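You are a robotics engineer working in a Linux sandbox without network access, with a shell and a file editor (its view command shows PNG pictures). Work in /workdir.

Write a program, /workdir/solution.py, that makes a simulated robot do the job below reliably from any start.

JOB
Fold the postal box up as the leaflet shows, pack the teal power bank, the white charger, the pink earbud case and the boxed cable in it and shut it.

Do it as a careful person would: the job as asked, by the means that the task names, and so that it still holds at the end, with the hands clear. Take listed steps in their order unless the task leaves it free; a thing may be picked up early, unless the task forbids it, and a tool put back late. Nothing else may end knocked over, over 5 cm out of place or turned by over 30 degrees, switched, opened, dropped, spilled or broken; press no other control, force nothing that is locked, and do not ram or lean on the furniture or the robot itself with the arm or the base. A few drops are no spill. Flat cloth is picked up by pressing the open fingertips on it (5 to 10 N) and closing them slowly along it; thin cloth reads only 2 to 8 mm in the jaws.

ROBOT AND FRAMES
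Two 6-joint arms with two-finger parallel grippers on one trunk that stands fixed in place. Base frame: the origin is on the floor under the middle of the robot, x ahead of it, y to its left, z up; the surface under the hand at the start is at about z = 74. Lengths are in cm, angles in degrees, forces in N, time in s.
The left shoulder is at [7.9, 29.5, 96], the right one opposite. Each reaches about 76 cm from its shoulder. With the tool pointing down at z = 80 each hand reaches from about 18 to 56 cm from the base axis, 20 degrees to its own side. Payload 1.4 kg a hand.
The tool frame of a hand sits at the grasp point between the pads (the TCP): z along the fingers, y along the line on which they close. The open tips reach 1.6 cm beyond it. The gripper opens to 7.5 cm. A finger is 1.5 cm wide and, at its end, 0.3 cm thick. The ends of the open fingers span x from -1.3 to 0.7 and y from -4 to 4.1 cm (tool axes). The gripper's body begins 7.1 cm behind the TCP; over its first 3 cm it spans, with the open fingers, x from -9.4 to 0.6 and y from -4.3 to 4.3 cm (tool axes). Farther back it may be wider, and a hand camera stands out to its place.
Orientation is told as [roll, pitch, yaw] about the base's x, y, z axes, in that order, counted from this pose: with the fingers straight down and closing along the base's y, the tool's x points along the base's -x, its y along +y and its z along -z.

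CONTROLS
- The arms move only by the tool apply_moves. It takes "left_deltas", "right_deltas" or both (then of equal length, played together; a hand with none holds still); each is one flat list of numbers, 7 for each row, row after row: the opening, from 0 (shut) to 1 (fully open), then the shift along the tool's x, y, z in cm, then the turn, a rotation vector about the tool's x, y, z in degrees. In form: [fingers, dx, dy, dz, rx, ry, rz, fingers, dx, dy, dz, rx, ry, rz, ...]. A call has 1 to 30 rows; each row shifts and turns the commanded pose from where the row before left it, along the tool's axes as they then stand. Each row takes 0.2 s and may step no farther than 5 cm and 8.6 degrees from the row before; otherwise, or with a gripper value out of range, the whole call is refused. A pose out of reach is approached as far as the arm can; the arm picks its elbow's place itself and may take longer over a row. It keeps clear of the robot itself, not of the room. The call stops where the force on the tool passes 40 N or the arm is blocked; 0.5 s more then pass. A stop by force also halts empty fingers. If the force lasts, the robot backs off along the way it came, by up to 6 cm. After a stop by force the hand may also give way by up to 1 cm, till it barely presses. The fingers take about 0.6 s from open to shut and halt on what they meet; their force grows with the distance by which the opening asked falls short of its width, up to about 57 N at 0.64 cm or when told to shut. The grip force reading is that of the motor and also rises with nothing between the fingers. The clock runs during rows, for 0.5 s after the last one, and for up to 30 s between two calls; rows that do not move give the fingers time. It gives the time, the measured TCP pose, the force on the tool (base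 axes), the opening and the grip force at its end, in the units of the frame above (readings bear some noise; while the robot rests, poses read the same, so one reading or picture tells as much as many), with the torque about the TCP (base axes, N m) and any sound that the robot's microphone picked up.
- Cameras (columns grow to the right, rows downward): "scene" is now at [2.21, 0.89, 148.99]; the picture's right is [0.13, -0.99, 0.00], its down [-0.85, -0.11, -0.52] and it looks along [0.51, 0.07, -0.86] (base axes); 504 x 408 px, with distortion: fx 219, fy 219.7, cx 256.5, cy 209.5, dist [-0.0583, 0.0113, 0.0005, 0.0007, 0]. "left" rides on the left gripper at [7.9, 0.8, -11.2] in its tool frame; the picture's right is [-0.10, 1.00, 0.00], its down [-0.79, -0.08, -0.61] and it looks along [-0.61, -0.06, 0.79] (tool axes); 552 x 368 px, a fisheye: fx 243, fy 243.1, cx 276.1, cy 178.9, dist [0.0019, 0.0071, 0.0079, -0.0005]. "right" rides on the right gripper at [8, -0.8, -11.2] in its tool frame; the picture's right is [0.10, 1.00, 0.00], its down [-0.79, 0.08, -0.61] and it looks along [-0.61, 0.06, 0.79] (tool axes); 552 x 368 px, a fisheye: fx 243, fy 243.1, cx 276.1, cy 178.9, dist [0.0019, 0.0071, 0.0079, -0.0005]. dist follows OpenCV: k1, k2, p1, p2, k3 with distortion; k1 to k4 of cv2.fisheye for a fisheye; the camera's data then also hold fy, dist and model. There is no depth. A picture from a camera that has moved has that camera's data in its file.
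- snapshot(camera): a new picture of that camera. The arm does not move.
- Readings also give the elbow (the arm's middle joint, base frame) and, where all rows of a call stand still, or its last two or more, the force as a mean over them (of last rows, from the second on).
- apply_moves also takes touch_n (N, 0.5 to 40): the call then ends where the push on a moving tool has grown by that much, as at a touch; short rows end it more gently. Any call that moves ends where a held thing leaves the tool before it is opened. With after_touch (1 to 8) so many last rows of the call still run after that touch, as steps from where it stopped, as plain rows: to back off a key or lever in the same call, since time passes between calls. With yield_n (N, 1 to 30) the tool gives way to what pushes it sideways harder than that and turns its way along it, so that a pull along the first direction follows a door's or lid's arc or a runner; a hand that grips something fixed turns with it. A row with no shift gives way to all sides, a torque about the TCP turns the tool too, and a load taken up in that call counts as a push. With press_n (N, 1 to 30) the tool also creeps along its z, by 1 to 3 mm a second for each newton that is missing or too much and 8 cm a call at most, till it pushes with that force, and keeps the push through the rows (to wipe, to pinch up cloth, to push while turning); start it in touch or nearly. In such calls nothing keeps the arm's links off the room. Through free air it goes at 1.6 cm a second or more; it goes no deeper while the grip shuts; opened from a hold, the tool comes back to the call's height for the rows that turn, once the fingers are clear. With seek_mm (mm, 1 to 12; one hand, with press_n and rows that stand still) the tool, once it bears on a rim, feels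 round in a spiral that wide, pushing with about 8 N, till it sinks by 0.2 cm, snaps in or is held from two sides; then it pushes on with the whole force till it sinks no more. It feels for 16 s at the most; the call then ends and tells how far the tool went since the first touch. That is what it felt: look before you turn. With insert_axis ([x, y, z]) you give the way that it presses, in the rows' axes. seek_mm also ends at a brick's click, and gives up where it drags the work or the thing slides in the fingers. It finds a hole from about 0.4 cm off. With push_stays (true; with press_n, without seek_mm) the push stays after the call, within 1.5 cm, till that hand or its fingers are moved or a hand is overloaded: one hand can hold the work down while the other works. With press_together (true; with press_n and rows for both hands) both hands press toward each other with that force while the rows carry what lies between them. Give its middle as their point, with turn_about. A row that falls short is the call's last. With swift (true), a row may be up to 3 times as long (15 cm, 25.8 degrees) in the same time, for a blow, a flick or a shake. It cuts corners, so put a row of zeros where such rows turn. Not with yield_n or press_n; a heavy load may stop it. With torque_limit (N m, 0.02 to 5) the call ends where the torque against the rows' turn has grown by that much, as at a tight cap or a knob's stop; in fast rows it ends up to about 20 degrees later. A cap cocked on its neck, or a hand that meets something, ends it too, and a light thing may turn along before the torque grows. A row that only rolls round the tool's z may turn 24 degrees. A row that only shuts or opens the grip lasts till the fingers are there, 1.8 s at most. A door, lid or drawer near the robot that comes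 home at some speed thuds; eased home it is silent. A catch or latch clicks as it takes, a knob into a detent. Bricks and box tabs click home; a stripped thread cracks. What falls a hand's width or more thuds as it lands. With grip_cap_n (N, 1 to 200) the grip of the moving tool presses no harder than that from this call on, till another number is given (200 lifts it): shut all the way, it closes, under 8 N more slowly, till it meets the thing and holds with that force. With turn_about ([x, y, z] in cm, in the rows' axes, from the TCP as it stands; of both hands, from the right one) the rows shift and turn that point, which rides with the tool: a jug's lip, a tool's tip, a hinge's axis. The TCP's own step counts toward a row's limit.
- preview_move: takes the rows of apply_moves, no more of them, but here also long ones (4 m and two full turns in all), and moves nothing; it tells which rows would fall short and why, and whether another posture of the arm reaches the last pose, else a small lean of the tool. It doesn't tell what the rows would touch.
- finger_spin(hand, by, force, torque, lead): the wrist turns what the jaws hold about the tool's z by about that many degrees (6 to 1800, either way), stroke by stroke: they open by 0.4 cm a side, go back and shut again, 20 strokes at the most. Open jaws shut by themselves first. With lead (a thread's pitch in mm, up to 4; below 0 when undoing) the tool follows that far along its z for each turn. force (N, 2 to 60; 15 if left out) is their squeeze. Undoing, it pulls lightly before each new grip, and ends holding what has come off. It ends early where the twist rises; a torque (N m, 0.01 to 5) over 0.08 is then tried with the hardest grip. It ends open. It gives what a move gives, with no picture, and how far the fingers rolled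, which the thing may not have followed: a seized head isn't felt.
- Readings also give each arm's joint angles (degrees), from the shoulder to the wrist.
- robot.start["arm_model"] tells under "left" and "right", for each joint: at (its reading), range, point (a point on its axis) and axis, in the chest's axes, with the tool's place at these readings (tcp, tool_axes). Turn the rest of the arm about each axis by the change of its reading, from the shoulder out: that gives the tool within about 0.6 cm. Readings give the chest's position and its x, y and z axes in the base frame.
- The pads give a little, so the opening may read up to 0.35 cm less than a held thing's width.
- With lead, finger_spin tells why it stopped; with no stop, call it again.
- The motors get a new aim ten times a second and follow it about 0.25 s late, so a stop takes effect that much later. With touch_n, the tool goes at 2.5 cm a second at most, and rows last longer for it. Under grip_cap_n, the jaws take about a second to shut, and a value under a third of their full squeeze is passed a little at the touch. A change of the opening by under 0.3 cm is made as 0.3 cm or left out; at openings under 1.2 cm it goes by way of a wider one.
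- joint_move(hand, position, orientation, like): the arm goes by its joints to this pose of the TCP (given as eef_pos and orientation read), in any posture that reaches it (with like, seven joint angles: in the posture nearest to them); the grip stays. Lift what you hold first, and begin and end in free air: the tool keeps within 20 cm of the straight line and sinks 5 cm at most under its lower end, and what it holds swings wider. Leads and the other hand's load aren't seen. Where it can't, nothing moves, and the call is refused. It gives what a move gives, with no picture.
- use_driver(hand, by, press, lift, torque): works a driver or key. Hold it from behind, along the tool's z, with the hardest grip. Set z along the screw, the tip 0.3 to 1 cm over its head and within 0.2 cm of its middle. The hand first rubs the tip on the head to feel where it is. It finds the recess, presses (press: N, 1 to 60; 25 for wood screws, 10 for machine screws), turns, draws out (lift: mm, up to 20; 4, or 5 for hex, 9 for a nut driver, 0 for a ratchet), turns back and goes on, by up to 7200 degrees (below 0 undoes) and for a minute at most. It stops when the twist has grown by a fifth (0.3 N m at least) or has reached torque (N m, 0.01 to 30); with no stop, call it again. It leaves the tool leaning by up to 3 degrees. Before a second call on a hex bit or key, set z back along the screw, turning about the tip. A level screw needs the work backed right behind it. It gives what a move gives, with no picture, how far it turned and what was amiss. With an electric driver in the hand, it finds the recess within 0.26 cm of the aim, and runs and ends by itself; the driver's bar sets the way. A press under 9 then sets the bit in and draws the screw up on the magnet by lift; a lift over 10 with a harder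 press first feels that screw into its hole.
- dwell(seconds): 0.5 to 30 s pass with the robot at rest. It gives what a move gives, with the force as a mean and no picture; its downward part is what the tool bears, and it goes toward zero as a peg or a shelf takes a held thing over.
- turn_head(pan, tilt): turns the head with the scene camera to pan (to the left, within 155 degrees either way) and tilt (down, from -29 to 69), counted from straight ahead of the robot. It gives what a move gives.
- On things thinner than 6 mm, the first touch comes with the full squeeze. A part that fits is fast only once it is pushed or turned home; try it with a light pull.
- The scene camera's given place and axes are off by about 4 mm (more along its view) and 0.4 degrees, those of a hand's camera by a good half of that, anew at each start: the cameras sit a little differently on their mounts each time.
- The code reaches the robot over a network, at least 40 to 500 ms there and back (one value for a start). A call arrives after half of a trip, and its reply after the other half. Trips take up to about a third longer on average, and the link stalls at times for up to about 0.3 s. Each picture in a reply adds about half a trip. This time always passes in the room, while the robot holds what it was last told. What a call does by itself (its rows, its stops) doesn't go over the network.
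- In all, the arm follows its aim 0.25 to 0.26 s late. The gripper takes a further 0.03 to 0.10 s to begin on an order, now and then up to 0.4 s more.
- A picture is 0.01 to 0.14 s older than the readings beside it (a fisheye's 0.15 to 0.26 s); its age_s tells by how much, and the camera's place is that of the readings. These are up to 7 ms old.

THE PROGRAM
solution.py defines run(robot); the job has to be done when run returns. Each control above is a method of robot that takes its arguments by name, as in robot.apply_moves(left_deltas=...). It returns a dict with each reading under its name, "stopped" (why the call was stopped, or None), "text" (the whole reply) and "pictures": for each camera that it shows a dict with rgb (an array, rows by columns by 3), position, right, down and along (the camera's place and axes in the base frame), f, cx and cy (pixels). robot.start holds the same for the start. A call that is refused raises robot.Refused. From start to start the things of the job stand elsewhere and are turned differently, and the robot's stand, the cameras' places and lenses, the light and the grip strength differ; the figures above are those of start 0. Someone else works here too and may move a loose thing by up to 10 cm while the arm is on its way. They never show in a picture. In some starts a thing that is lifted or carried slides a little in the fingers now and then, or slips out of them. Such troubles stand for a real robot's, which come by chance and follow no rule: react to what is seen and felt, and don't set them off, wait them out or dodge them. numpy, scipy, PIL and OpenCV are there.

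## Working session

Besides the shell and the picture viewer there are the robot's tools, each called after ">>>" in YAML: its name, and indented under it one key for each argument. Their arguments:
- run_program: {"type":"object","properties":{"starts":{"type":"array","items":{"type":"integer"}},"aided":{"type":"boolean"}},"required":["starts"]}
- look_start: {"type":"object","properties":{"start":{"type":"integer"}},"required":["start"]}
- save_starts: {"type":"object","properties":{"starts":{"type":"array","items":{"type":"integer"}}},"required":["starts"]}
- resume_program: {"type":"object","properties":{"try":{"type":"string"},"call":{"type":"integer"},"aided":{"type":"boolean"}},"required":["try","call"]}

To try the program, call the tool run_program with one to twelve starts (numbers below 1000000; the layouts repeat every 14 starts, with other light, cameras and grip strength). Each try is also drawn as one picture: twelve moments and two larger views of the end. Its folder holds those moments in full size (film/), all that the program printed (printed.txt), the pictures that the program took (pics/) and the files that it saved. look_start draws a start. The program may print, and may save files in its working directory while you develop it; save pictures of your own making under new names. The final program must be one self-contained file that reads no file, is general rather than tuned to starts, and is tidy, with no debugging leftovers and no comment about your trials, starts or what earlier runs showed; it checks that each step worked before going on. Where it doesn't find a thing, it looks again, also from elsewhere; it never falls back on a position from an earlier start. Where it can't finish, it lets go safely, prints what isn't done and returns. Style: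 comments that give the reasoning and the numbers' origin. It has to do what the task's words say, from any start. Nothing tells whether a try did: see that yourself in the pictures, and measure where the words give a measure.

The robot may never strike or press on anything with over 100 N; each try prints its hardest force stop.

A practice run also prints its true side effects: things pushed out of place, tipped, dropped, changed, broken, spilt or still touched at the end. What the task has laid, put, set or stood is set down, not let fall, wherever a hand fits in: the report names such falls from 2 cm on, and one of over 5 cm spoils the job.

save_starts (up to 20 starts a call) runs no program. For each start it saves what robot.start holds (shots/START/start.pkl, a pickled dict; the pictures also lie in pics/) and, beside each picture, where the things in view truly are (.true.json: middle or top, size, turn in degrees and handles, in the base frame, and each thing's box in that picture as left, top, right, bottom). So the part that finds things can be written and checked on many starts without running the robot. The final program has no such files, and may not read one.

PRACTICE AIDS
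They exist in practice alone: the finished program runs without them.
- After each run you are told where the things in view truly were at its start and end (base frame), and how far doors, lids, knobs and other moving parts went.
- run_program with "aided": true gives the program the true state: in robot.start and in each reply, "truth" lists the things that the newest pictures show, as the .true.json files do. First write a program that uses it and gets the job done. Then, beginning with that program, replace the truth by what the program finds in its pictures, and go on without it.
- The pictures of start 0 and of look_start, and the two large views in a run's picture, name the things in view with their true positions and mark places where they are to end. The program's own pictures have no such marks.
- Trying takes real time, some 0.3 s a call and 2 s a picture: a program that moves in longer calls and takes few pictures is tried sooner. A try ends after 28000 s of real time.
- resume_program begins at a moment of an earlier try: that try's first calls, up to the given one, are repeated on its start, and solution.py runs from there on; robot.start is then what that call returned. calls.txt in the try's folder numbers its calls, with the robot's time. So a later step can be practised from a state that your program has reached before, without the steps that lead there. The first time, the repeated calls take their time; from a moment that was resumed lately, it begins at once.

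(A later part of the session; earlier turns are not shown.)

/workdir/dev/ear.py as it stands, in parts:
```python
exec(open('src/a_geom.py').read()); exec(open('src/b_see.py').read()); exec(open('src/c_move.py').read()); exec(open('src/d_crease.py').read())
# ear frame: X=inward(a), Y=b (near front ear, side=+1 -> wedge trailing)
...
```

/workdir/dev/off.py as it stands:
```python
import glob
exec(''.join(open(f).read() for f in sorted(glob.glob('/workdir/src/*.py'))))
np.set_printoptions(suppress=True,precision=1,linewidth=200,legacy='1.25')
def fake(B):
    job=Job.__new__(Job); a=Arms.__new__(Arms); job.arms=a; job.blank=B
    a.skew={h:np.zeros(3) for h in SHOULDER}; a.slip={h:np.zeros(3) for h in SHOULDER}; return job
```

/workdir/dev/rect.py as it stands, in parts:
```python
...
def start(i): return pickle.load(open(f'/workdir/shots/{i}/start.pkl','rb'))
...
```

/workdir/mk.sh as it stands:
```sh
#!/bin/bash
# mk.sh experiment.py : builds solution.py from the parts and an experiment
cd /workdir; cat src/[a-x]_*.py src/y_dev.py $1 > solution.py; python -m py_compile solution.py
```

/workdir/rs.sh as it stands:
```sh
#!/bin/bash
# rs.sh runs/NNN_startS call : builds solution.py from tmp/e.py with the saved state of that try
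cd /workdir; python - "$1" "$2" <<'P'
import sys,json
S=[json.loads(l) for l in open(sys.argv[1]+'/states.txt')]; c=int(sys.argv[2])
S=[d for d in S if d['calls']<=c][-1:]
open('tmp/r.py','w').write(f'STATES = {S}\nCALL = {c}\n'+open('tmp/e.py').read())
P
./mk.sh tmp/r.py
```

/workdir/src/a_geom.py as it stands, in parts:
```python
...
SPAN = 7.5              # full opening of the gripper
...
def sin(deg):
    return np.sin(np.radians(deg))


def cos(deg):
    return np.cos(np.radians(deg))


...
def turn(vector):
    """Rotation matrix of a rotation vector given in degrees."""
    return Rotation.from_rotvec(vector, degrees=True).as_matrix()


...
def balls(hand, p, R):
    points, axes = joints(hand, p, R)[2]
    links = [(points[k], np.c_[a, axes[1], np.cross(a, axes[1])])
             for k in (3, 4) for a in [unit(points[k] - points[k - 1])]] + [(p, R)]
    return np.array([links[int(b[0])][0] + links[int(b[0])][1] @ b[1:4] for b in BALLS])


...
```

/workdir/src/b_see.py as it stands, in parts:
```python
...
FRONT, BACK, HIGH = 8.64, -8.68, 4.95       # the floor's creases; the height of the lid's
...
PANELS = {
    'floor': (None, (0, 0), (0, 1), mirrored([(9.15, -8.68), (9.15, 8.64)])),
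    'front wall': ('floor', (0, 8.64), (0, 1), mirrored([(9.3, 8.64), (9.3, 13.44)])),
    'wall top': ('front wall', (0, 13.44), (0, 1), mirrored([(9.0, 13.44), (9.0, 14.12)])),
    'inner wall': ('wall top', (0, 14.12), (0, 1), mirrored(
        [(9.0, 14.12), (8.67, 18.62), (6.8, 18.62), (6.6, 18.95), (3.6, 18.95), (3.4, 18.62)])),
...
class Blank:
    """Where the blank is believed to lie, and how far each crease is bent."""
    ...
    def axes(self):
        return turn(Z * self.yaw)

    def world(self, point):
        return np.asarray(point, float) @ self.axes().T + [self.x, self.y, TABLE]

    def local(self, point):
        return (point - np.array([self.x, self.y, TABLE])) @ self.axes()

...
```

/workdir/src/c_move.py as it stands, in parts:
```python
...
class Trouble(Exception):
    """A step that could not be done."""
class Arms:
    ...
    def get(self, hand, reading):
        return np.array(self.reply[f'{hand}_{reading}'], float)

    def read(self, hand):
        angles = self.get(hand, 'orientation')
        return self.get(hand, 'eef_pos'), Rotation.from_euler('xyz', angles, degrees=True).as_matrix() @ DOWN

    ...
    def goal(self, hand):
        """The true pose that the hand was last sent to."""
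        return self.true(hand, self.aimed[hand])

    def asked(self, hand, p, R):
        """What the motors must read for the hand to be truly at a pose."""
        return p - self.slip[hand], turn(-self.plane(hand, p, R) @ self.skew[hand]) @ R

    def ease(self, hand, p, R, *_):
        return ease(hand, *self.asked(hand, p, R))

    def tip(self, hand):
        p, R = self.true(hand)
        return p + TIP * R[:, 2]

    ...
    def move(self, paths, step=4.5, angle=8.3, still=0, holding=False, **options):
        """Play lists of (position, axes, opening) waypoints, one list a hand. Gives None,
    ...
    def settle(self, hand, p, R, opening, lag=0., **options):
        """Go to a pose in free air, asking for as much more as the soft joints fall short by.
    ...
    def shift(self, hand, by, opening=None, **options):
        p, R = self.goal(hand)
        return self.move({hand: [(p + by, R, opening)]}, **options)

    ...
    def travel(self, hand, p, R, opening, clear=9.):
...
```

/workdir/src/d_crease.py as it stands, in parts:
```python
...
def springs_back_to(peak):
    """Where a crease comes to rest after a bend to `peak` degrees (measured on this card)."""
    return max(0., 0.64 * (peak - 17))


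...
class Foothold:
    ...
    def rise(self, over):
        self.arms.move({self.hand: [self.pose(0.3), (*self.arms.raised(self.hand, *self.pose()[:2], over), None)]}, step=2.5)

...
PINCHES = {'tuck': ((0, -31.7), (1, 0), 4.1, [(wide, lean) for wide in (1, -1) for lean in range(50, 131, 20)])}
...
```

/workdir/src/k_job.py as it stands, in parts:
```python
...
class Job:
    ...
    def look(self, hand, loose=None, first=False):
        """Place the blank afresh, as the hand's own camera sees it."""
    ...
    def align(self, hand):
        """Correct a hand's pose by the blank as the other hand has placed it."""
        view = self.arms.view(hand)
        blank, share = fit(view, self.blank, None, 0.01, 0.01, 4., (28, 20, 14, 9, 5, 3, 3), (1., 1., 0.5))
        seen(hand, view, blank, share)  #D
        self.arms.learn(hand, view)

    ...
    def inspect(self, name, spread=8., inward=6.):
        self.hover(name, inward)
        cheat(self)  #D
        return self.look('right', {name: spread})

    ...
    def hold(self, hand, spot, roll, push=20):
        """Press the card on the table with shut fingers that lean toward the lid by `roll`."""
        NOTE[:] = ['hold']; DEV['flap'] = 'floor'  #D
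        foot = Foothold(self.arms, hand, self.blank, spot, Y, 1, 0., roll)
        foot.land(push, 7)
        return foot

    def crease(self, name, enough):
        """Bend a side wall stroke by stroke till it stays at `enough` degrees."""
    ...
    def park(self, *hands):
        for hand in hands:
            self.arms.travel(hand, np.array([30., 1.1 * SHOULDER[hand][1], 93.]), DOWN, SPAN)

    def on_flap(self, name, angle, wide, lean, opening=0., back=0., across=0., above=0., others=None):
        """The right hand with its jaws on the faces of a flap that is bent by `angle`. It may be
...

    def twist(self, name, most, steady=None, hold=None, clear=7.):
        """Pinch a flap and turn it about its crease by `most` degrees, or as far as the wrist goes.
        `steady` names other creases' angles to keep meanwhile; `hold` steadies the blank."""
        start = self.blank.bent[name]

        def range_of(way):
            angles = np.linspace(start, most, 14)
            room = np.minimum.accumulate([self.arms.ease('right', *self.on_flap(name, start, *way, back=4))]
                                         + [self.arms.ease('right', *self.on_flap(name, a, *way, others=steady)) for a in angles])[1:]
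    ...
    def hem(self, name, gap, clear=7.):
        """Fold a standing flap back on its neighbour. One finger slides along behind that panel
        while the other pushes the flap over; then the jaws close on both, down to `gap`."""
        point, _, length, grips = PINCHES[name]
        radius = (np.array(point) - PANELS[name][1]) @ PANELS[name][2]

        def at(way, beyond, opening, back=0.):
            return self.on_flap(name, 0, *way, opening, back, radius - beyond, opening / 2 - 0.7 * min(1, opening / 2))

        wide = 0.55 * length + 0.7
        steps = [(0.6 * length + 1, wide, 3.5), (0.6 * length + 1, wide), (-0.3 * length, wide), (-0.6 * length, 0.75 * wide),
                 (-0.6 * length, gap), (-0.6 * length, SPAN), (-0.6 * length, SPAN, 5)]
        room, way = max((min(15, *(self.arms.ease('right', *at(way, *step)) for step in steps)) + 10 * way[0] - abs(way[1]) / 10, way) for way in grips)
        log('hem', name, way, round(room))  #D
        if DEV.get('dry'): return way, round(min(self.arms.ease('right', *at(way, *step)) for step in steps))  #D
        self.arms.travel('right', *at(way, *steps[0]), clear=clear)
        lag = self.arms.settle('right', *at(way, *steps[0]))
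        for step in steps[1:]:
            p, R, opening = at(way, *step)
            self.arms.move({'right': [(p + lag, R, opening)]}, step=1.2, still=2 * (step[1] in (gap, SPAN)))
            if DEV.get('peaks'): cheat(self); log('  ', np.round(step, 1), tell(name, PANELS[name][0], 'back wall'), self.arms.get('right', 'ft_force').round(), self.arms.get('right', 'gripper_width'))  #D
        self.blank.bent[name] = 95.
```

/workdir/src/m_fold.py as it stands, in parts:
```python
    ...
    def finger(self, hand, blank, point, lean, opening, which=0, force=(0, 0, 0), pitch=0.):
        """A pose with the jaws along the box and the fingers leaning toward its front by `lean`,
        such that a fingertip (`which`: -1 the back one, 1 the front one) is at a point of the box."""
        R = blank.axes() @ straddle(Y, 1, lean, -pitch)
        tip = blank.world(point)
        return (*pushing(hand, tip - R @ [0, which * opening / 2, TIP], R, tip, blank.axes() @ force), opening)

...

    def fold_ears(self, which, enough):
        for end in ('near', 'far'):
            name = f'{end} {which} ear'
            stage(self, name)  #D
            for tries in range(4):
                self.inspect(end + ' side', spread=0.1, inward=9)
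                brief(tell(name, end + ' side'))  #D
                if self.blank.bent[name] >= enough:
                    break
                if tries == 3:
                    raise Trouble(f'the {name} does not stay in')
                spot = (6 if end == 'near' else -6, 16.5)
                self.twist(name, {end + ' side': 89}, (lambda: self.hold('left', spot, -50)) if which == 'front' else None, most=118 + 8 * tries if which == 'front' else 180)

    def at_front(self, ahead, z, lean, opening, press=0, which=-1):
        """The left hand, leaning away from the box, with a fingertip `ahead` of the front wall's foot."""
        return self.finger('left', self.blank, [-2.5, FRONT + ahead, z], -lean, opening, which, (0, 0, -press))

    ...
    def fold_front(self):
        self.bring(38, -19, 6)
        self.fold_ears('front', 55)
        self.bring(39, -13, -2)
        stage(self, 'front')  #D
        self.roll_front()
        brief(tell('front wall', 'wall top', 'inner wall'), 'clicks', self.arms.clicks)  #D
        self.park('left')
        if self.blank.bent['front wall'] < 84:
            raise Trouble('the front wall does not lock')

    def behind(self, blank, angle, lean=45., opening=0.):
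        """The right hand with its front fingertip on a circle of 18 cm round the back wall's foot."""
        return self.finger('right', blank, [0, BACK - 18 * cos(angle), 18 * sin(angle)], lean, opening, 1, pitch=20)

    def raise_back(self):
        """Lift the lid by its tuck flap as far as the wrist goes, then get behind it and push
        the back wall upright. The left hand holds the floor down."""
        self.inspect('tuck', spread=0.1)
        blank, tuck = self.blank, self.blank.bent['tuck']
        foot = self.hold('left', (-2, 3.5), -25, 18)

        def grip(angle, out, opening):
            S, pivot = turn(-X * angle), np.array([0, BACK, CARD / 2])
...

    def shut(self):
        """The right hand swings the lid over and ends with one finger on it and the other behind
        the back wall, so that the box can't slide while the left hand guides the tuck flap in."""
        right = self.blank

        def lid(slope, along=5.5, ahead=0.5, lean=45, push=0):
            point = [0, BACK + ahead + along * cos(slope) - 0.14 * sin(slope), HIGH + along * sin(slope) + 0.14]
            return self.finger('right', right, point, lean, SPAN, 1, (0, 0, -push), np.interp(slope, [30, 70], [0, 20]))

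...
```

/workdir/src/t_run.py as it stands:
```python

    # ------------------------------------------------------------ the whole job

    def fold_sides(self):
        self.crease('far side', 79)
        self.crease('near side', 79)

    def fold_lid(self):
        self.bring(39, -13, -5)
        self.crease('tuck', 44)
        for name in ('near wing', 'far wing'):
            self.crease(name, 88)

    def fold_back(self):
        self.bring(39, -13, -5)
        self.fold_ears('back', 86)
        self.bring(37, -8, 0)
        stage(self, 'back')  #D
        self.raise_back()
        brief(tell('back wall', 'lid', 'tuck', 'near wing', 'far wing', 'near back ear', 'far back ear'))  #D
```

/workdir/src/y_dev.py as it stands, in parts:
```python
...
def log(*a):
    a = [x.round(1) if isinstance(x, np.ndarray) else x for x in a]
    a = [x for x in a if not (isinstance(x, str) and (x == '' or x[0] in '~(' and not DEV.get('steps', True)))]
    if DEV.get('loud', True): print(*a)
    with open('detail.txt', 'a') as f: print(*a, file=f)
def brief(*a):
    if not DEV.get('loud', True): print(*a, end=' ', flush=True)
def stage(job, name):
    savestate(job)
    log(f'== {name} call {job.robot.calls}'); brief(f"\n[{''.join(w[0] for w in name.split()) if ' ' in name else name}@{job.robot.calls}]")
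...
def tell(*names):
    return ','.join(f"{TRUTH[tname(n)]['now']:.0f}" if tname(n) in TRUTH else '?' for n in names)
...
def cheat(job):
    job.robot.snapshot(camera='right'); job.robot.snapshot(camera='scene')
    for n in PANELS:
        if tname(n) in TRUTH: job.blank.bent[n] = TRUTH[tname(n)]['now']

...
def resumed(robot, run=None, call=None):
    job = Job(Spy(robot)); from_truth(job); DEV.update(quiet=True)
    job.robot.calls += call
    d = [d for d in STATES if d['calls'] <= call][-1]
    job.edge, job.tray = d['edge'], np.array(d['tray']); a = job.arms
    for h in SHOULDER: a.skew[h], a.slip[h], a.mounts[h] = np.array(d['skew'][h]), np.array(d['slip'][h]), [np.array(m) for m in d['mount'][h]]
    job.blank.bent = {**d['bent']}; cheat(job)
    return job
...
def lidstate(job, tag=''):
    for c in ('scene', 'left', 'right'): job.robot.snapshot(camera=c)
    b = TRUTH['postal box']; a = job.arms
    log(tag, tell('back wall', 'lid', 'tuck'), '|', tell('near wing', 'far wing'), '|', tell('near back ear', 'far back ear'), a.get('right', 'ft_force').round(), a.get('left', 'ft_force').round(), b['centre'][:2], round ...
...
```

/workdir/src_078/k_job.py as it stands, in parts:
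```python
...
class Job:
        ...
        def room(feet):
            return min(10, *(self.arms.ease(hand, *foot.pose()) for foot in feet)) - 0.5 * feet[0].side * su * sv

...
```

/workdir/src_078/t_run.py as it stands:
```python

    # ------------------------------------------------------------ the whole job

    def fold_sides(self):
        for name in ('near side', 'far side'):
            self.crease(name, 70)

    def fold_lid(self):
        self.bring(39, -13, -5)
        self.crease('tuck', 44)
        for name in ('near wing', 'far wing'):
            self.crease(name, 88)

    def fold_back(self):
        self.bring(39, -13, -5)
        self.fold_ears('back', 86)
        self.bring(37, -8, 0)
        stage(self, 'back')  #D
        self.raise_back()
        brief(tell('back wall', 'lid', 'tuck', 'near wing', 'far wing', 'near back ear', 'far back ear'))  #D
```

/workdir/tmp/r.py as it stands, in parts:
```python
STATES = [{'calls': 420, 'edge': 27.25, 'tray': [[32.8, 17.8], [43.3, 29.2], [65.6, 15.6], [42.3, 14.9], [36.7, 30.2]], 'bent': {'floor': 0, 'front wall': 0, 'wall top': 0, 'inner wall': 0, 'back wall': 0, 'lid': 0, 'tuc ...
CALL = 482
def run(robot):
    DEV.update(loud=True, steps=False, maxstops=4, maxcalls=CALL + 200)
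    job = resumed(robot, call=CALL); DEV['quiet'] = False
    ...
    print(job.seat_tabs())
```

View /workdir/tmp/l1.png

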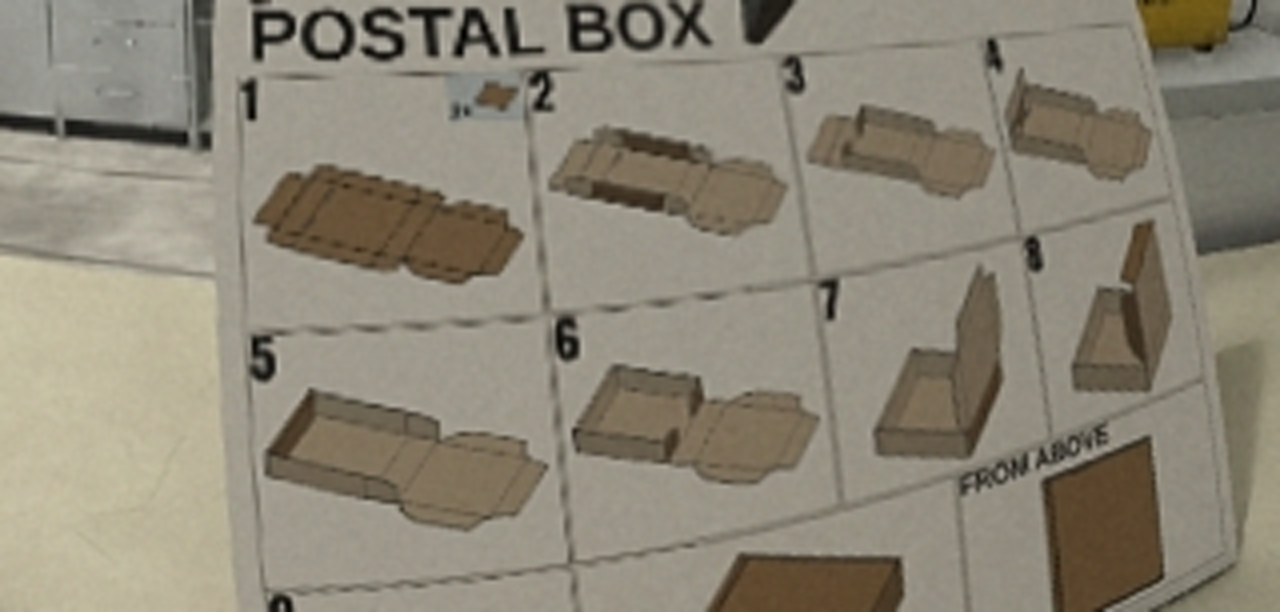

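View /workdir/tmp/l2.png

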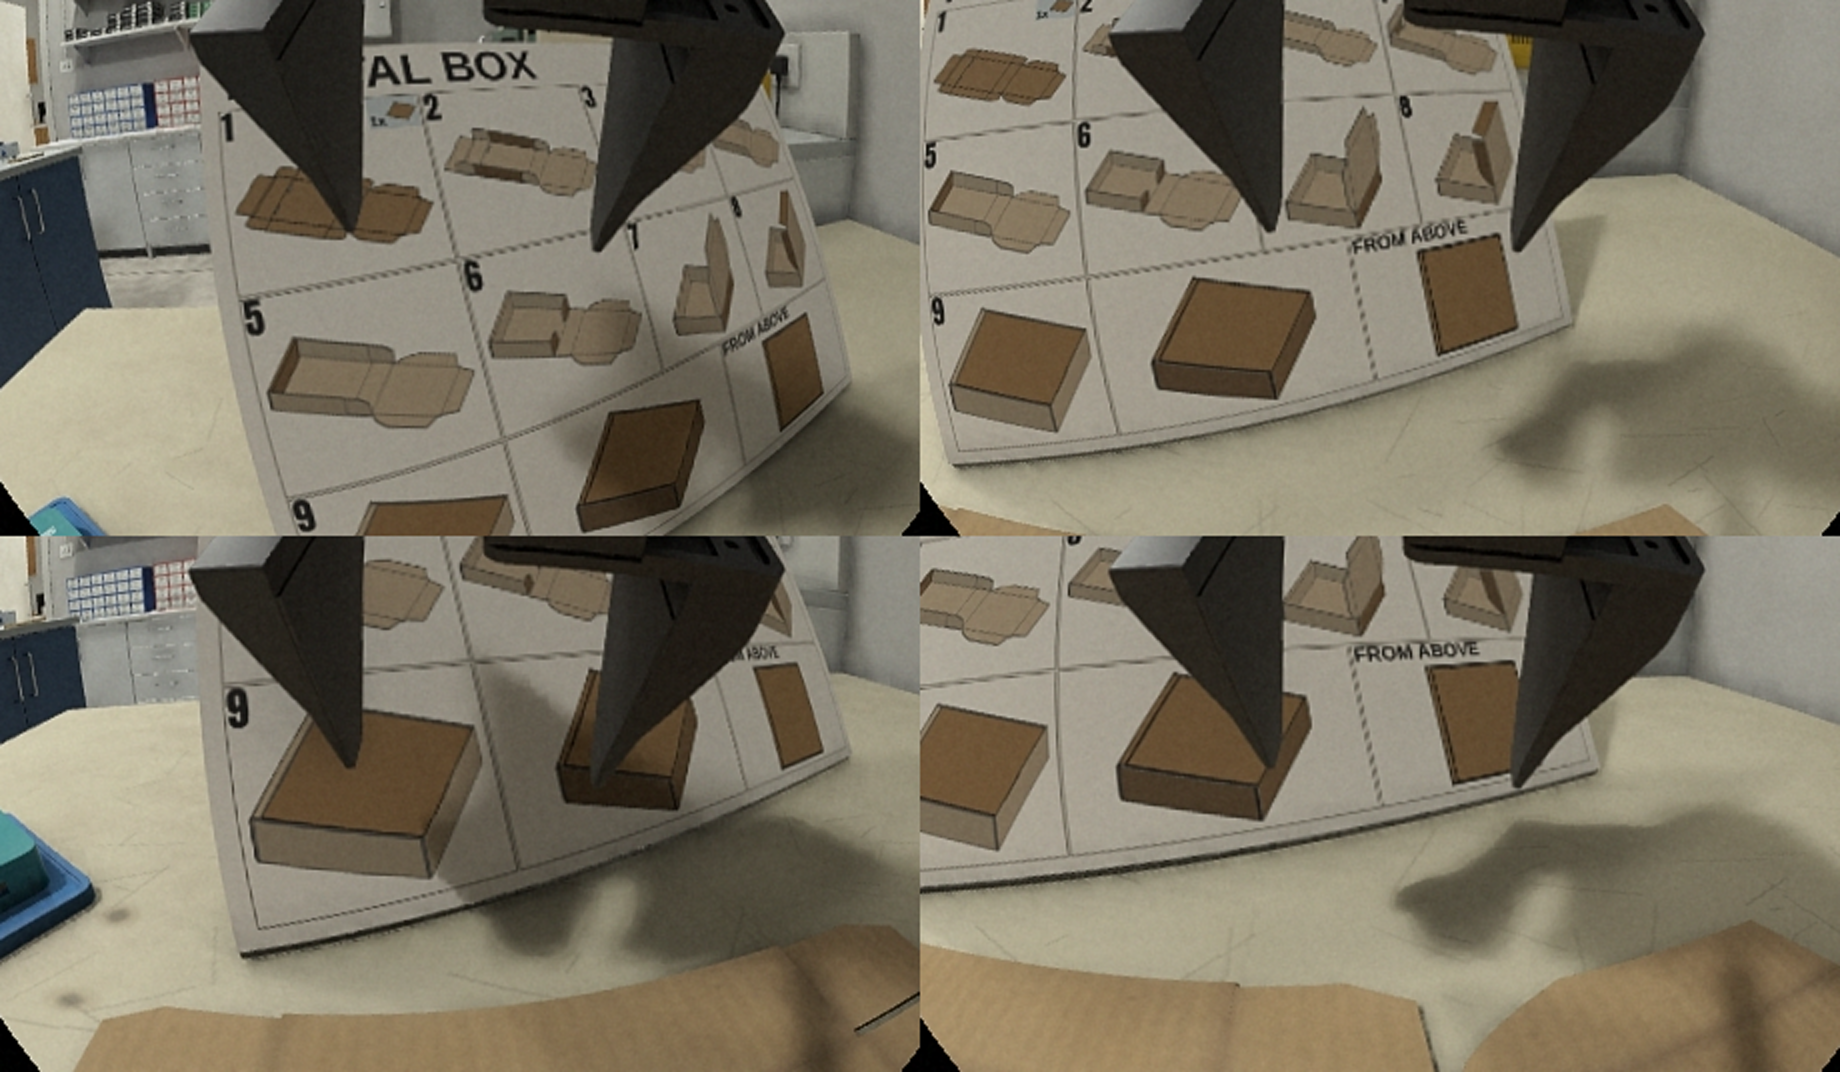

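```bash
cd /workdir && python - <<'P'
import re
s=open('src/m_fold.py').read()
a=s.index("    def fold_ears"); b=s.index("    def at_front")
s=s[:a]+'''    def fold_front_ears(self):
        for end in ('near', 'far'):
            name = end + ' front ear'
            stage(self, name)  #D
            for tries in range(4):
                self.inspect(end + ' side', spread=0.1, inward=9)
                brief(tell(name, end + ' side'))  #D
                if self.blank.bent[name] >= 55:
                    break
                if tries == 3:
                    raise Trouble(f'the {name} does not stay in')
                spot = (6 if end == 'near' else -6, 16.5)
                self.twist(name, 118 + 8 * tries, {end + ' side': 89}, lambda: self.hold('left', spot, -50))

'''+s[b:]
s=s.replace("self.fold_ears('front', 55)","self.fold_front_ears()")
a=s.index("    def raise_back"); b=s.index("    def shut")
s=s[:a]+'''    def take_front(self):
        """The left hand pinches the rolled wall, to steady and to carry the box."""
        at = self.at_front
        self.arms.travel('left', *at(7, 10, 30, SPAN))
        self.align('left')
        self.arms.move({'left': [at(-0.35, 7, 0, 3.5, which=0), at(-0.35, 2, 0, 3.5, which=0)]}, step=1.5)
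        self.arms.move({'left': [at(-0.35, 2, 0, 0, which=0)]}, still=3)
        if not 0.4 < self.arms.get('left', 'gripper_width') < 1.4:
            raise Trouble('the left hand has missed the front wall')

    def release_front(self):
        self.arms.shift('left', 0, 3., still=2)
        self.arms.shift('left', 6 * Z, step=2)

    def carry(self, x, y, yaw):
        """Move and turn the box by its front wall."""
        (p, R), start = self.arms.goal('left'), self.blank
        self.blank = Blank(*self.spot(x, y, yaw), yaw, start.bent)
        end = self.blank.world(start.local(p)), self.blank.axes() @ start.axes().T @ R
        self.arms.move({'left': [(p + 0.3 * Z, R, 0), (end[0] + 0.3 * Z, end[1], 0), (*end, 0)]}, step=1.5, angle=3, still=2)

    def peer(self, name):
        """Look at a flap from where the right hand is about to take it."""
        self.arms.travel('right', *self.on_flap(name, 0 if 'ear' in name else 45, 1, 0 if 'ear' in name else 90 if name == 'tuck' else 20, SPAN, 7), clear=self.clearance())
        cheat(self)  #D
        self.look('right')
        cheat(self)  #D

    def clearance(self):
        return 7. if self.blank.bent['back wall'] < 15 else 22.

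    def fold_in(self, name, enough, gap):
        """Fold a flap till it stays at `enough` degrees."""
        stage(self, name)  #D
        for tries in range(5):
            self.peer(name)
            brief(tell(name))  #D
            if self.blank.bent[name] >= enough:
                return
            if self.blank.bent[name] < 45:
                self.twist(name, 100 if name == 'tuck' else 120, clear=self.clearance())
            else:
                self.hem(name, gap, self.clearance())
                gap = max(gap - 0.4, 0)
        raise Trouble(f'the {name} does not stay in')

    def raise_back(self):
        """The left hand tips the box so that the lid rises off the table; the right one gets
        under it and pushes the back wall upright."""
        blank, (p, R) = self.blank, self.arms.goal('left')
        pivot, S = blank.world([0, FRONT, 0]), turn(-8 * blank.axes()[:, 0])
        self.arms.travel('right', *self.behind(blank, 12, 55, radius=29), clear=7)
        self.arms.move({'left': [(pivot + S @ (p - pivot), S @ R, 0)]}, angle=3, still=2)
        self.arms.move({'right': [self.behind(blank, 3, 55, radius=radius) for radius in (29, 23)]}, step=1.5)
        lidstate(self, 'under')  #D
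        self.arms.move({'left': [(p, R, 0)], 'right': [self.behind(blank, 14, 55, radius=21.5)]}, step=1.5, angle=3)
        lidstate(self, 'level')  #D
        self.arms.move({'right': [self.behind(blank, a, max(45, 60 - a / 2), radius=max(18, 23 - a / 8)) for a in range(25, 110, 12)]}, step=1.5, still=2)
        lidstate(self, 'up')  #D
        self.arms.move({'right': [self.behind(blank, a) for a in range(97, 36, -12)] + [self.behind(blank, 30, radius=27)]}, step=2)
        blank.bent['back wall'] = 48.
        lidstate(self, 'rest')  #D

'''+s[b:]
s=s.replace('''    def behind(self, blank, angle, lean=45., opening=0.):
        """The right hand with its front fingertip on a circle of 18 cm round the back wall's foot."""
        return self.finger('right', blank, [0, BACK - 18 * cos(angle), 18 * sin(angle)], lean, opening, 1, pitch=20)''','''    def behind(self, blank, angle, lean=45., opening=0., radius=18.):
        """The right hand with its front fingertip on a circle round the back wall's foot."""
        return self.finger('right', blank, [0, BACK - radius * cos(angle), radius * sin(angle)], lean, opening, 1, pitch=20)''')
open('src/m_fold.py','w').write(s)
s=open('src/k_job.py').read()
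s=s.replace("room, way = max((min(15, *(self.arms.ease('right', *at(way, *step)) for step in steps)) + 10 * way[0] - abs(way[1]) / 10, way) for way in grips)",
"room, way = max((5 * min(7, *(self.arms.ease('right', *at(way, *step)) for step in steps)) + 3 * way[0] - abs(way[1]) / 10, way) for way in grips)")
open('src/k_job.py','w').write(s)
open('src/t_run.py','w').write('''
    # ------------------------------------------------------------ the whole job

    def fold_sides(self):
        self.crease('far side', 79)
        self.crease('near side', 79)

    def fold_back(self):
        stage(self, 'take')  #D
        self.take_front()
        self.carry(39, -12, 0)
        for name in ('near back ear', 'far back ear'):
            self.fold_in(name, 86, 1.3)
        stage(self, 'back')  #D
        self.raise_back()

    def fold_lid(self):
        self.fold_in('near wing', 88, 0.8)
        self.carry(37, -7, -22)
        self.fold_in('far wing', 88, 0.8)
        self.carry(36.5, -8, 0)
        self.fold_in('tuck', 44, 0)
        self.release_front()
''')
P
cat > tmp/e.py <<'P'
def run(robot):
    DEV.update(loud=True, steps=False, maxstops=4, maxcalls=CALL + 260, peaks=True)
    job = resumed(robot, call=CALL); DEV['quiet'] = False
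    job.arms.skew['left'] = np.array([-.4, -.2, -4.5]); job.arms.slip['left'] = np.array([0, .9, .3])
    a = job.arms
    a.move({'left': [job.at_front(6, 10, 35, SPAN)]})
    a.shift('right', 0, 3.5, still=2); a.shift('right', 5 * Z); job.park('right')
    job.fold_back()
P
cp runs/087_start9/states.txt runs/089_start9/states.txt; ./rs.sh runs/089_start9 505; cat > tmp/o2.py <<'P'
exec(open('/workdir/dev/off.py').read())
bent=dict.fromkeys(PANELS,0.); bent.update({'near side':90,'far side':90,'front wall':90,'wall top':85,'inner wall':95,'near front ear':90,'far front ear':90})
B=Blank(39,-12,0,bent); job=fake(B)
for n in ('near back ear','far back ear'): print(n, ease('right',*job.on_flap(n,0,1,0,SPAN,7)[:2]))
print([round(ease('right',*job.behind(B,a,l,radius=r)[:2])) for a,l,r in ((12,55,29),(3,55,29),(3,55,23),(14,55,21.5),(25,47,20),(60,45,18),(109,45,18),(30,45,27))])
B.bent['back wall']=48
print(ease('right',*job.on_flap('near wing',45,1,20,SPAN,7)[:2]))
job.blank=Blank(37,-7,-22,B.bent);print(ease('right',*job.on_flap('far wing',45,1,20,SPAN,7)[:2]))
job.blank=Blank(36.5,-8,0,B.bent);print(ease('right',*job.on_flap('tuck',45,1,90,SPAN,7)[:2]))
P
python tmp/o2.py
```

```text
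near back ear 25.599067537921414
far back ear 26.640924479296643
[0, 3, 22, 23, 34, 40, 48, 15]
-47.17732406445231
-0.11255839826408476
4.619242410037742
```

```bash
cd /workdir && sed -i 's/self.behind(blank, 12, 55, radius=29)/self.behind(blank, 10, 55, radius=27.5)/; s/for radius in (29, 23)/for radius in (27.5, 23)/' src/m_fold.py && ./rs.sh runs/089_start9 505
```

```text
(no output)
```

>>> resume_program:
  try: "089_start9"
  call: 505
  aided: true

```text
start 9: the program ran to its end; ended at 626 s after 105 calls; force stops 0; side effects: return box front is still touched; return box inner is still touched; return box left back ear is still touched; picture: runs/090_start9/film.png
truly, at the start (base frame, cm): postal box middle [44.7, -12.9, 74.1], turned 174.0 degrees; teal power bank middle [60.9, 16.0, 75.7], turned 163.0 degrees; postal box inside top [44.7, -13.1, 74.3], turned 174.0 degrees; white charger middle [53.3, 18.3, 75.7], turned 163.0 degrees; pink earbud case middle [46.2, 20.6, 75.7], turned 163.0 degrees; boxed cable middle [38.6, 23.0, 75.6], turned 163.0 degrees; postal box right side middle [33.2, -11.7, 74.1], turned to 0.0 degrees (shut 90.0, open 0.0); postal box right front ear middle [34.4, -0.5, 74.1], turned to -0.0 degrees (shut 90.0, open 0.0); work tray middle [49.8, 19.9, 74.3], turned 163.0 degrees; postal box right back ear middle [32.1, -22.7, 74.1], turned to 0.0 degrees (shut 90.0, open 0.0); postal box front wall middle [45.9, -1.9, 74.1], turned to -0.0 degrees (shut 90.0, open 0.0); postal box wall top middle [46.2, 0.8, 74.1], turned to -0.0 degrees (shut 90.0, open 0.0); postal box inner wall middle [46.5, 3.5, 74.1], turned to 0.0 degrees (shut 90.0, open 0.0); postal box back wall middle [43.6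, -23.9, 74.1], turned to -0.0 degrees (shut 90.0, open 0.0); postal box right lid wing middle [31.9, -33.6, 74.1], turned to 0.0 degrees (shut 90.0, open 0.0); postal box left side middle [56.2, -14.1, 74.1], turned to 0.0 degrees (shut 90.0, open 0.0)
truly, at the end (base frame, cm): postal box middle [39.5, -12.1, 74.1], turned -179.0 degrees; teal power bank middle [60.9, 16.0, 75.7], turned 163.0 degrees; postal box inside top [39.5, -12.2, 74.3], turned -179.0 degrees; white charger middle [53.3, 18.3, 75.7], turned 163.0 degrees; pink earbud case middle [46.2, 20.6, 75.7], turned 163.0 degrees; boxed cable middle [38.6, 23.0, 75.6], turned 163.0 degrees; postal box left back ear middle [46.3, -21.2, 76.6], turned to 69.1 degrees (shut 90.0, open 0.0); postal box front wall middle [39.3, -3.4, 76.6], turned to 89.9 degrees (shut 90.0, open 0.0); postal box wall top middle [39.4, -3.7, 79.0], turned to 81.2 degrees (shut 90.0, open 0.0); postal box back wall middle [39.7, -23.1, 74.1], turned to 0.0 degrees (shut 90.0, open 0.0); postal box left side middle [48.7, -11.9, 76.6], turned to 88.8 degrees (shut 90.0, open 0.0); postal box right side middle [30.4, -12.2, 76.6], turned to 90.7 degrees (shut 90.0, open 0.0); postal box left lid wing middle [50.4, -33.8, 74.2], turned to 0.2 degrees (shut 90.0, open 0.0); postal box right back ear middle [33.2, -20.6, 76.5], turned to 87.9 degrees (shut 90.0, open 0.0); postal box lid middle [39.8, -33.7, 74.1], turned to -0.0 degrees (shut 90.0, open 0.0); postal box right lid wing middle [29.3, -34.2, 74.2], turned to 0.1 degrees (shut 90.0, open 0.0)
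truly, parts that move: postal box right side turns from 90 (shut) to 0 (open) degrees: 0 at the start, 0 to 90.9 on the way, 90.7 at the end; postal box right front ear turns from 90 (shut) to 0 (open) degrees: -0 at the start, -0 to 89.7 on the way, 89.7 at the end; postal box right back ear turns from 90 (shut) to 0 (open) degrees: 0 at the start, -0.4 to 165.1 on the way, 87.9 at the end; postal box front wall turns from 90 (shut) to 0 (open) degrees: -0 at the start, -0 to 90.3 on the way, 89.9 at the end; postal box wall top turns from 90 (shut) to 0 (open) degrees: -0 at the start, -0 to 97.4 on the way, 81.2 at the end; postal box inner wall turns from 90 (shut) to 0 (open) degrees: 0 at the start, 0 to 108.6 on the way, 99.3 at the end; postal box back wall turns from 90 (shut) to 0 (open) degrees: -0 at the start, -0.5 to 0.1 on the way, 0 at the end; postal box right lid wing turns from 90 (shut) to 0 (open) degrees: 0 at the start, 0 to 0.1 on the way, 0.1 at the end
== take call 514
  v1 l 0.83 at 39.3,-13.7,-2 err[-0. -0.  0.] [-0.1  0.8 -4.3] [0.1 1.3 0.4]
== near back ear call 520
  v2 r 0.85 at 39.3,-12.3,-1 err[ 0.3 -0.   0.5] [-0.1  2.2  0.4] [ 0.1 -0.3  0.2]
near back ear -0 to 120 (1, 10) 5
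   STOP twist<fold_in<fold_back right hand OOR: row 15 (row 15: the arm would meet the other arm; short by 0.7 cm and 8.0 degrees)
  peak 102,90 [-1. -0. -0.]
   STOP twist<fold_in<fold_back right hand OOR: row 1 (row 1: the arm would meet the other arm; short by 0.4 cm and 5.0 degrees)
  v3 r 0.88 at 39.5,-12.3,1 err[ 0.1 -0.3 -0.2] [-0.1  2.1  0.5] [ 0.1 -0.3  0.1]
hem near back ear (1, 0) 38
   [4.5 3.9] 53,90,-0 [-0. -0.  2.] 3.9
   [-1.8  3.9] 122,90,-0 [-2. -2.  1.] 3.9
   [-3.5  3. ] 147,90,0 [-0. -2.  1.] 3.0
   [-3.5  1.3] 165,91,0 [ 1.  0. -0.] 1.3
   [-3.5  7.5] 88,91,0 [ 0. -0.  0.] 7.5
   [-3.5  7.5  5. ] 88,91,0 [1. 0. 0.] 7.5
  v4 r 0.87 at 39.5,-12.1,1 err[ 0.2 -0.2  0.6] [-0.2  2.   0.4] [ 0.1 -0.3  0.1]
== far back ear call 573
  v5 r 0.87 at 39.7,-12.1,-0 err[ 0.4 -0.2 -0.1] [-0.1  1.9  0.5] [ 0.1 -0.3  0.2]
far back ear -1 to 120 (-1, 20) 5
  peak 120,89 [-3.  2.  1.]
  v6 r 0.83 at 39.9,-12.3,1 err[ 0.4 -0.2 -0.5] [0.  1.9 0.6] [ 0.1 -0.3  0.2]
hem far back ear (1, 0) 38
   [4.5 3.9] 63,89,0 [-1. -0.  1.] 4.0
   STOP hem<fold_in<fold_back right hand OOR: row 4 (row 4: the arm would meet the other arm; short by 1.1 cm and 0.0 degrees)
   [-1.8  3.9] 76,89,0 [-0. -1.  1.] 4.0
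   STOP hem<fold_in<fold_back right hand OOR: row 1 (row 1: the arm would meet the other arm; short by 1.0 cm and 0.0 degrees)
   [-3.5  3. ] 74,89,0 [-0. -1.  0.] 3.0
   STOP hem<fold_in<fold_back right hand OOR: row 1 (row 1: the arm would meet the other arm; short by 1.0 cm and 0.0 degrees)
```

```bash
cd /workdir && python - <<'P'
s=open('src/c_move.py').read()
s=s.replace('''    def tip(self, hand):''','''    def room(self, hand, p, R, *_):
        """Like `ease`, with each cm from the other arm counting as 4 degrees."""
        other, pose = ('left' if hand == 'right' else 'right'), self.asked(hand, p, R)
        return min(ease(hand, *pose), 4 * gap(balls(hand, *pose), balls(other, *self.aimed[other])))

    def tip(self, hand):''')
open('src/c_move.py','w').write(s)
s=open('src/k_job.py').read()
a=s.index("    def twist")
s=s[:a]+s[a:].replace("self.arms.ease(","self.arms.room(")
open('src/k_job.py','w').write(s)
P
cat > tmp/o.py <<'P'
exec(open('/workdir/dev/off.py').read())
DEV.update(dry=True, loud=False)
import os; os.chdir('/tmp')
bent=dict.fromkeys(PANELS,0.); bent.update({'near side':90,'far side':90,'front wall':90,'wall top':85,'inner wall':95,'near front ear':90,'far front ear':90})
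for u,pitch in ((-2.5,0),(0,0),(0,20),(3,20),(0,-20),(-4,30)):
  for bx in [(39,-12,0),(37,-12,0),(39,-12,-10),(39,-8,0)]:
    B=Blank(*bx,bent); job=fake(B)
    L=job.finger('left',B,[u,FRONT-.35,2],0,0,pitch=pitch)
    job.arms.aimed={'left':L[:2]}
    out=[round(ease('left',*L[:2]))]
    for n in ('near back ear','far back ear'): out+=[job.twist(n,100),job.hem(n,1)]
    print(u,pitch,bx,*[str(o).replace(' ','') for o in out])
P
python tmp/o.py
```

```text
-2.5 0 (39, -12, 0) 30 (100,(1,-10),4) ((1,10),14) (100,(-1,10),5) ((-1,20),0)
-2.5 0 (37, -12, 0) 34 (100,(1,-10),4) ((1,10),13) (100,(-1,10),5) ((-1,20),-1)
-2.5 0 (39, -12, -10) 27 (100,(1,0),2) ((-1,20),14) (100,(-1,10),5) ((-1,20),3)
-2.5 0 (39, -8, 0) 36 (100,(1,-10),2) ((1,10),6) (100,(-1,10),5) ((-1,20),1)
0 0 (39, -12, 0) 25 (100,(1,-10),5) ((1,10),14) (100,(-1,10),5) ((-1,20),0)
0 0 (37, -12, 0) 29 (100,(1,-10),5) ((1,10),13) (100,(-1,10),5) ((-1,20),0)
0 0 (39, -12, -10) 19 (100,(1,0),3) ((-1,10),8) (100,(-1,10),5) ((-1,20),4)
0 0 (39, -8, 0) 32 (100,(1,0),3) ((-1,10),8) (100,(-1,10),5) ((-1,20),1)
0 20 (39, -12, 0) 53 (100,(1,0),3) ((1,10),12) (100,(-1,20),5) ((-1,20),5)
0 20 (37, -12, 0) 55 (100,(1,10),2) ((1,10),12) (100,(-1,20),5) ((-1,20),5)
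0 20 (39, -12, -10) 55 (100,(1,10),3) ((-1,20),7) (100,(-1,10),5) ((-1,20),8)
0 20 (39, -8, 0) 59 (100,(1,10),3) ((1,10),6) (100,(-1,20),5) ((-1,20),6)
3 20 (39, -12, 0) 50 (100,(1,-10),3) ((1,0),8) (100,(-1,10),5) ((-1,20),2)
3 20 (37, -12, 0) 52 (100,(1,-10),3) ((1,10),13) (100,(-1,10),5) ((-1,20),2)
3 20 (39, -12, -10) 51 (100,(1,10),3) ((-1,20),14) (100,(-1,10),5) ((-1,20),3)
3 20 (39, -8, 0) 57 (100,(1,10),2) ((1,10),6) (100,(-1,10),5) ((-1,20),3)
0 -20 (39, -12, 0) -17 (100,(1,10),5) ((1,10),14) (100,(-1,20),5) ((1,10),7)
0 -20 (37, -12, 0) -9 (100,(1,10),5) ((1,10),13) (100,(-1,20),5) ((1,10),7)
0 -20 (39, -12, -10) -29 (100,(1,10),5) ((-1,10),13) (100,(-1,0),5) ((1,10),7)
0 -20 (39, -8, 0) -6 (100,(1,10),5) ((-1,10),13) (100,(-1,0),5) ((1,10),7)
-4 30 (39, -12, 0) 64 (100,(1,10),5) ((-1,20),-1) (100,(-1,20),5) ((1,0),15)
-4 30 (37, -12, 0) 63 (100,(1,10),5) ((-1,20),-1) (100,(-1,20),5) ((1,0),15)
-4 30 (39, -12, -10) 68 (100,(1,10),5) ((-1,20),0) (100,(-1,20),5) ((1,10),10)
-4 30 (39, -8, 0) 63 (100,(1,10),5) ((-1,20),0) (100,(-1,20),5) ((1,0),10)
```

```bash
cd /workdir && python - <<'P'
s=open('src/k_job.py').read()
a=s.index("    def twist")
s=s[:a]+'''    def clearance(self):
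        return 7. if self.blank.bent['back wall'] < 15 else 22.

    def peer(self, name):
        """Look at a flap, and at the panel that carries it, from where the right hand is."""
        cheat(self)  #D
        self.look('right', {name: 0.1})
        cheat(self)  #D

    def twist(self, name, most, steady=None, hold=None):
        """Pinch a flap and turn it about its crease by `most` degrees, or as far as the wrist goes.
        `steady` names other creases' angles to keep meanwhile; `hold` steadies the blank."""
        def range_of(way):
            angles = np.linspace(start, most, 14)
            room = np.minimum.accumulate([self.arms.room('right', *self.on_flap(name, start, *way, back=4.5))]
                                         + [self.arms.room('right', *self.on_flap(name, a, *way, others=steady)) for a in angles])[1:]
            return max(zip(angles + np.minimum(room, 15) / 3 - 1000 * (room < 5), angles)) + (way,)

        start = self.blank.bent[name]
        score, peak, way = max(map(range_of, PINCHES[name][3]))
        log(name, f'{start:.0f} to {peak:.0f}', way, round(score - peak))  #D
        if DEV.get('dry'): return round(peak), way, round(score - peak)  #D
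        if score < start + 20:
            raise Trouble(f'the {name} is out of reach')
        self.arms.travel('right', *self.on_flap(name, start, *way, SPAN, 4.5), clear=self.clearance())
        self.peer(name)
        foot, start, wide = hold and hold(), self.blank.bent[name], 3.5 if 'ear' in name else 5.5
        lag = self.arms.settle('right', *self.on_flap(name, start, *way, wide, 3))
        p, R, _ = self.on_flap(name, start, *way)
        self.arms.move({'right': [(p + lag, R, wide)]}, step=1.5)
        self.arms.move({'right': [(p + lag, R, 0)]}, still=3)
        self.arms.move({'right': [self.on_flap(name, a, *way, others=steady) for a in np.arange(peak, start, -8)[::-1]]}, still=3)
        if DEV.get('peaks'): cheat(self); log('  peak', tell(name, PANELS[name][0], 'back wall'), self.arms.get('right', 'ft_force').round(), self.arms.get('right', 'gripper_width'))  #D
        rest = self.blank.bent[name] = max(start, springs_back_to(peak))
        self.arms.move({'right': [self.on_flap(name, a, *way, others=steady) for a in np.arange(rest, peak, 8)[::-1]]})
        self.arms.move({'right': [self.on_flap(name, rest, *way, 3.5)]}, still=2)
        self.arms.move({'right': [self.on_flap(name, rest, *way, 3.5, 4.5), self.on_flap(name, rest, *way, SPAN, 5)]}, step=2.5)
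        if foot:
            foot.rise(7)
        self.peer(name)

    def hem(self, name, gap):
        """Fold a standing flap back on its neighbour. One finger slides along behind that panel
        while the other pushes the flap over; then the jaws close on both, down to `gap`."""
        point, _, length, grips = PINCHES[name]
        radius = (np.array(point) - PANELS[name][1]) @ PANELS[name][2]

        def at(way, beyond, opening, back=0.):
            return self.on_flap(name, 0, *way, opening, back, radius - beyond, opening / 2 - 0.7 * min(1, opening / 2))

        wide = 0.55 * length + 0.7
        steps = [(0.6 * length + 1, wide, 4), (0.6 * length + 1, wide), (-0.3 * length, wide), (-0.6 * length, 0.75 * wide),
                 (-0.6 * length, gap), (-0.6 * length, SPAN), (-0.6 * length, SPAN, 5)]
        room, way = max((5 * min(9, *(self.arms.room('right', *at(way, *step)) for step in steps)) + 3 * way[0] - abs(way[1]) / 10, way) for way in grips)
        log('hem', name, way, round(room))  #D
        if DEV.get('dry'): return way, round(min(self.arms.room('right', *at(way, *step)) for step in steps))  #D
        self.arms.travel('right', *at(way, *steps[0])[:2], SPAN, clear=self.clearance())
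        self.peer(name)
        lag = self.arms.settle('right', *at(way, *steps[0]))
        for step in steps[1:]:
            p, R, opening = at(way, *step)
            self.arms.move({'right': [(p + lag, R, opening)]}, step=1.2, still=2 * (step[1] in (gap, SPAN)))
            if DEV.get('peaks'): cheat(self); log('  ', np.round(step, 1), tell(name, PANELS[name][0], 'back wall'), self.arms.get('right', 'ft_force').round(), self.arms.get('right', 'gripper_width'))  #D
        self.blank.bent[name] = 90.
        self.peer(name)
'''
open('src/k_job.py','w').write(s)
s=open('src/m_fold.py').read()
a=s.index("    def take_front"); b=s.index("    def release_front")
s=s[:a]+'''    def take_front(self, u, pitch):
        """The left hand pinches the rolled wall, to steady and to carry the box."""
        def at(z, opening):
            return self.finger('left', self.blank, [u, FRONT - 0.35, z], 0, opening, pitch=pitch)

        self.arms.travel('left', *self.at_front(7, 10, 30, SPAN))
        self.align('left')
        self.arms.move({'left': [at(7, 3.5)]})
        self.arms.move({'left': [at(2, 3.5)]}, step=1.5)
        self.arms.move({'left': [at(2, 0)]}, still=3)
        if not 0.4 < self.arms.get('left', 'gripper_width') < 1.4:
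            raise Trouble('the left hand has missed the front wall')

'''+s[b:]
a=s.index("    def peer"); b=s.index("    def raise_back")
s=s[:a]+'''    def fold_in(self, name, enough, peak, gap=None):
        """Fold a flap till it stays at `enough` degrees."""
        stage(self, name)  #D
        for _ in range(5):
            if self.blank.bent[name] >= enough:
                return
            if gap is None or self.blank.bent[name] < 42:
                self.twist(name, peak)
                peak += 10
            else:
                self.hem(name, gap)
                gap = max(gap - 0.35, 0)
            brief(tell(name))  #D
        raise Trouble(f'the {name} does not stay in')

'''+s[b:]
open('src/m_fold.py','w').write(s)
open('src/t_run.py','w').write('''
    # ------------------------------------------------------------ the whole job

    def fold_sides(self):
        self.crease('far side', 79)
        self.crease('near side', 79)

    def fold_back(self):
        stage(self, 'take')  #D
        self.take_front(0, 0)
        self.carry(39, -12, 0)
        self.fold_in('near back ear', 86, 100, 1.15)
        self.park('right')
        self.release_front()
        self.take_front(-4, 30)
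        self.fold_in('far back ear', 86, 100, 1.15)
        stage(self, 'back')  #D
        self.raise_back()

    def fold_lid(self):
        self.fold_in('near wing', 88, 115, 0.7)
        self.carry(37, -7, -22)
        self.fold_in('far wing', 88, 115, 0.7)
        self.carry(36.5, -8, 0)
        self.fold_in('tuck', 44, 100)
        self.release_front()
''')
P
cat > tmp/e.py <<'P'
def run(robot):
    DEV.update(loud=True, steps=False, maxstops=4, maxcalls=CALL + 360, peaks=True)
    job = resumed(robot, call=CALL); DEV['quiet'] = True
    job.arms.skew['left'] = np.array([-.4, -.2, -4.5]); job.arms.slip['left'] = np.array([0, .9, .3])
    a = job.arms
    a.move({'left': [job.at_front(6, 10, 35, SPAN)]})
    a.shift('right', 0, 3.5, still=2); a.shift('right', 5 * Z); job.park('right')
    job.fold_back(); job.fold_lid()
P
./rs.sh runs/089_start9 505
```

```text
(no output)
```

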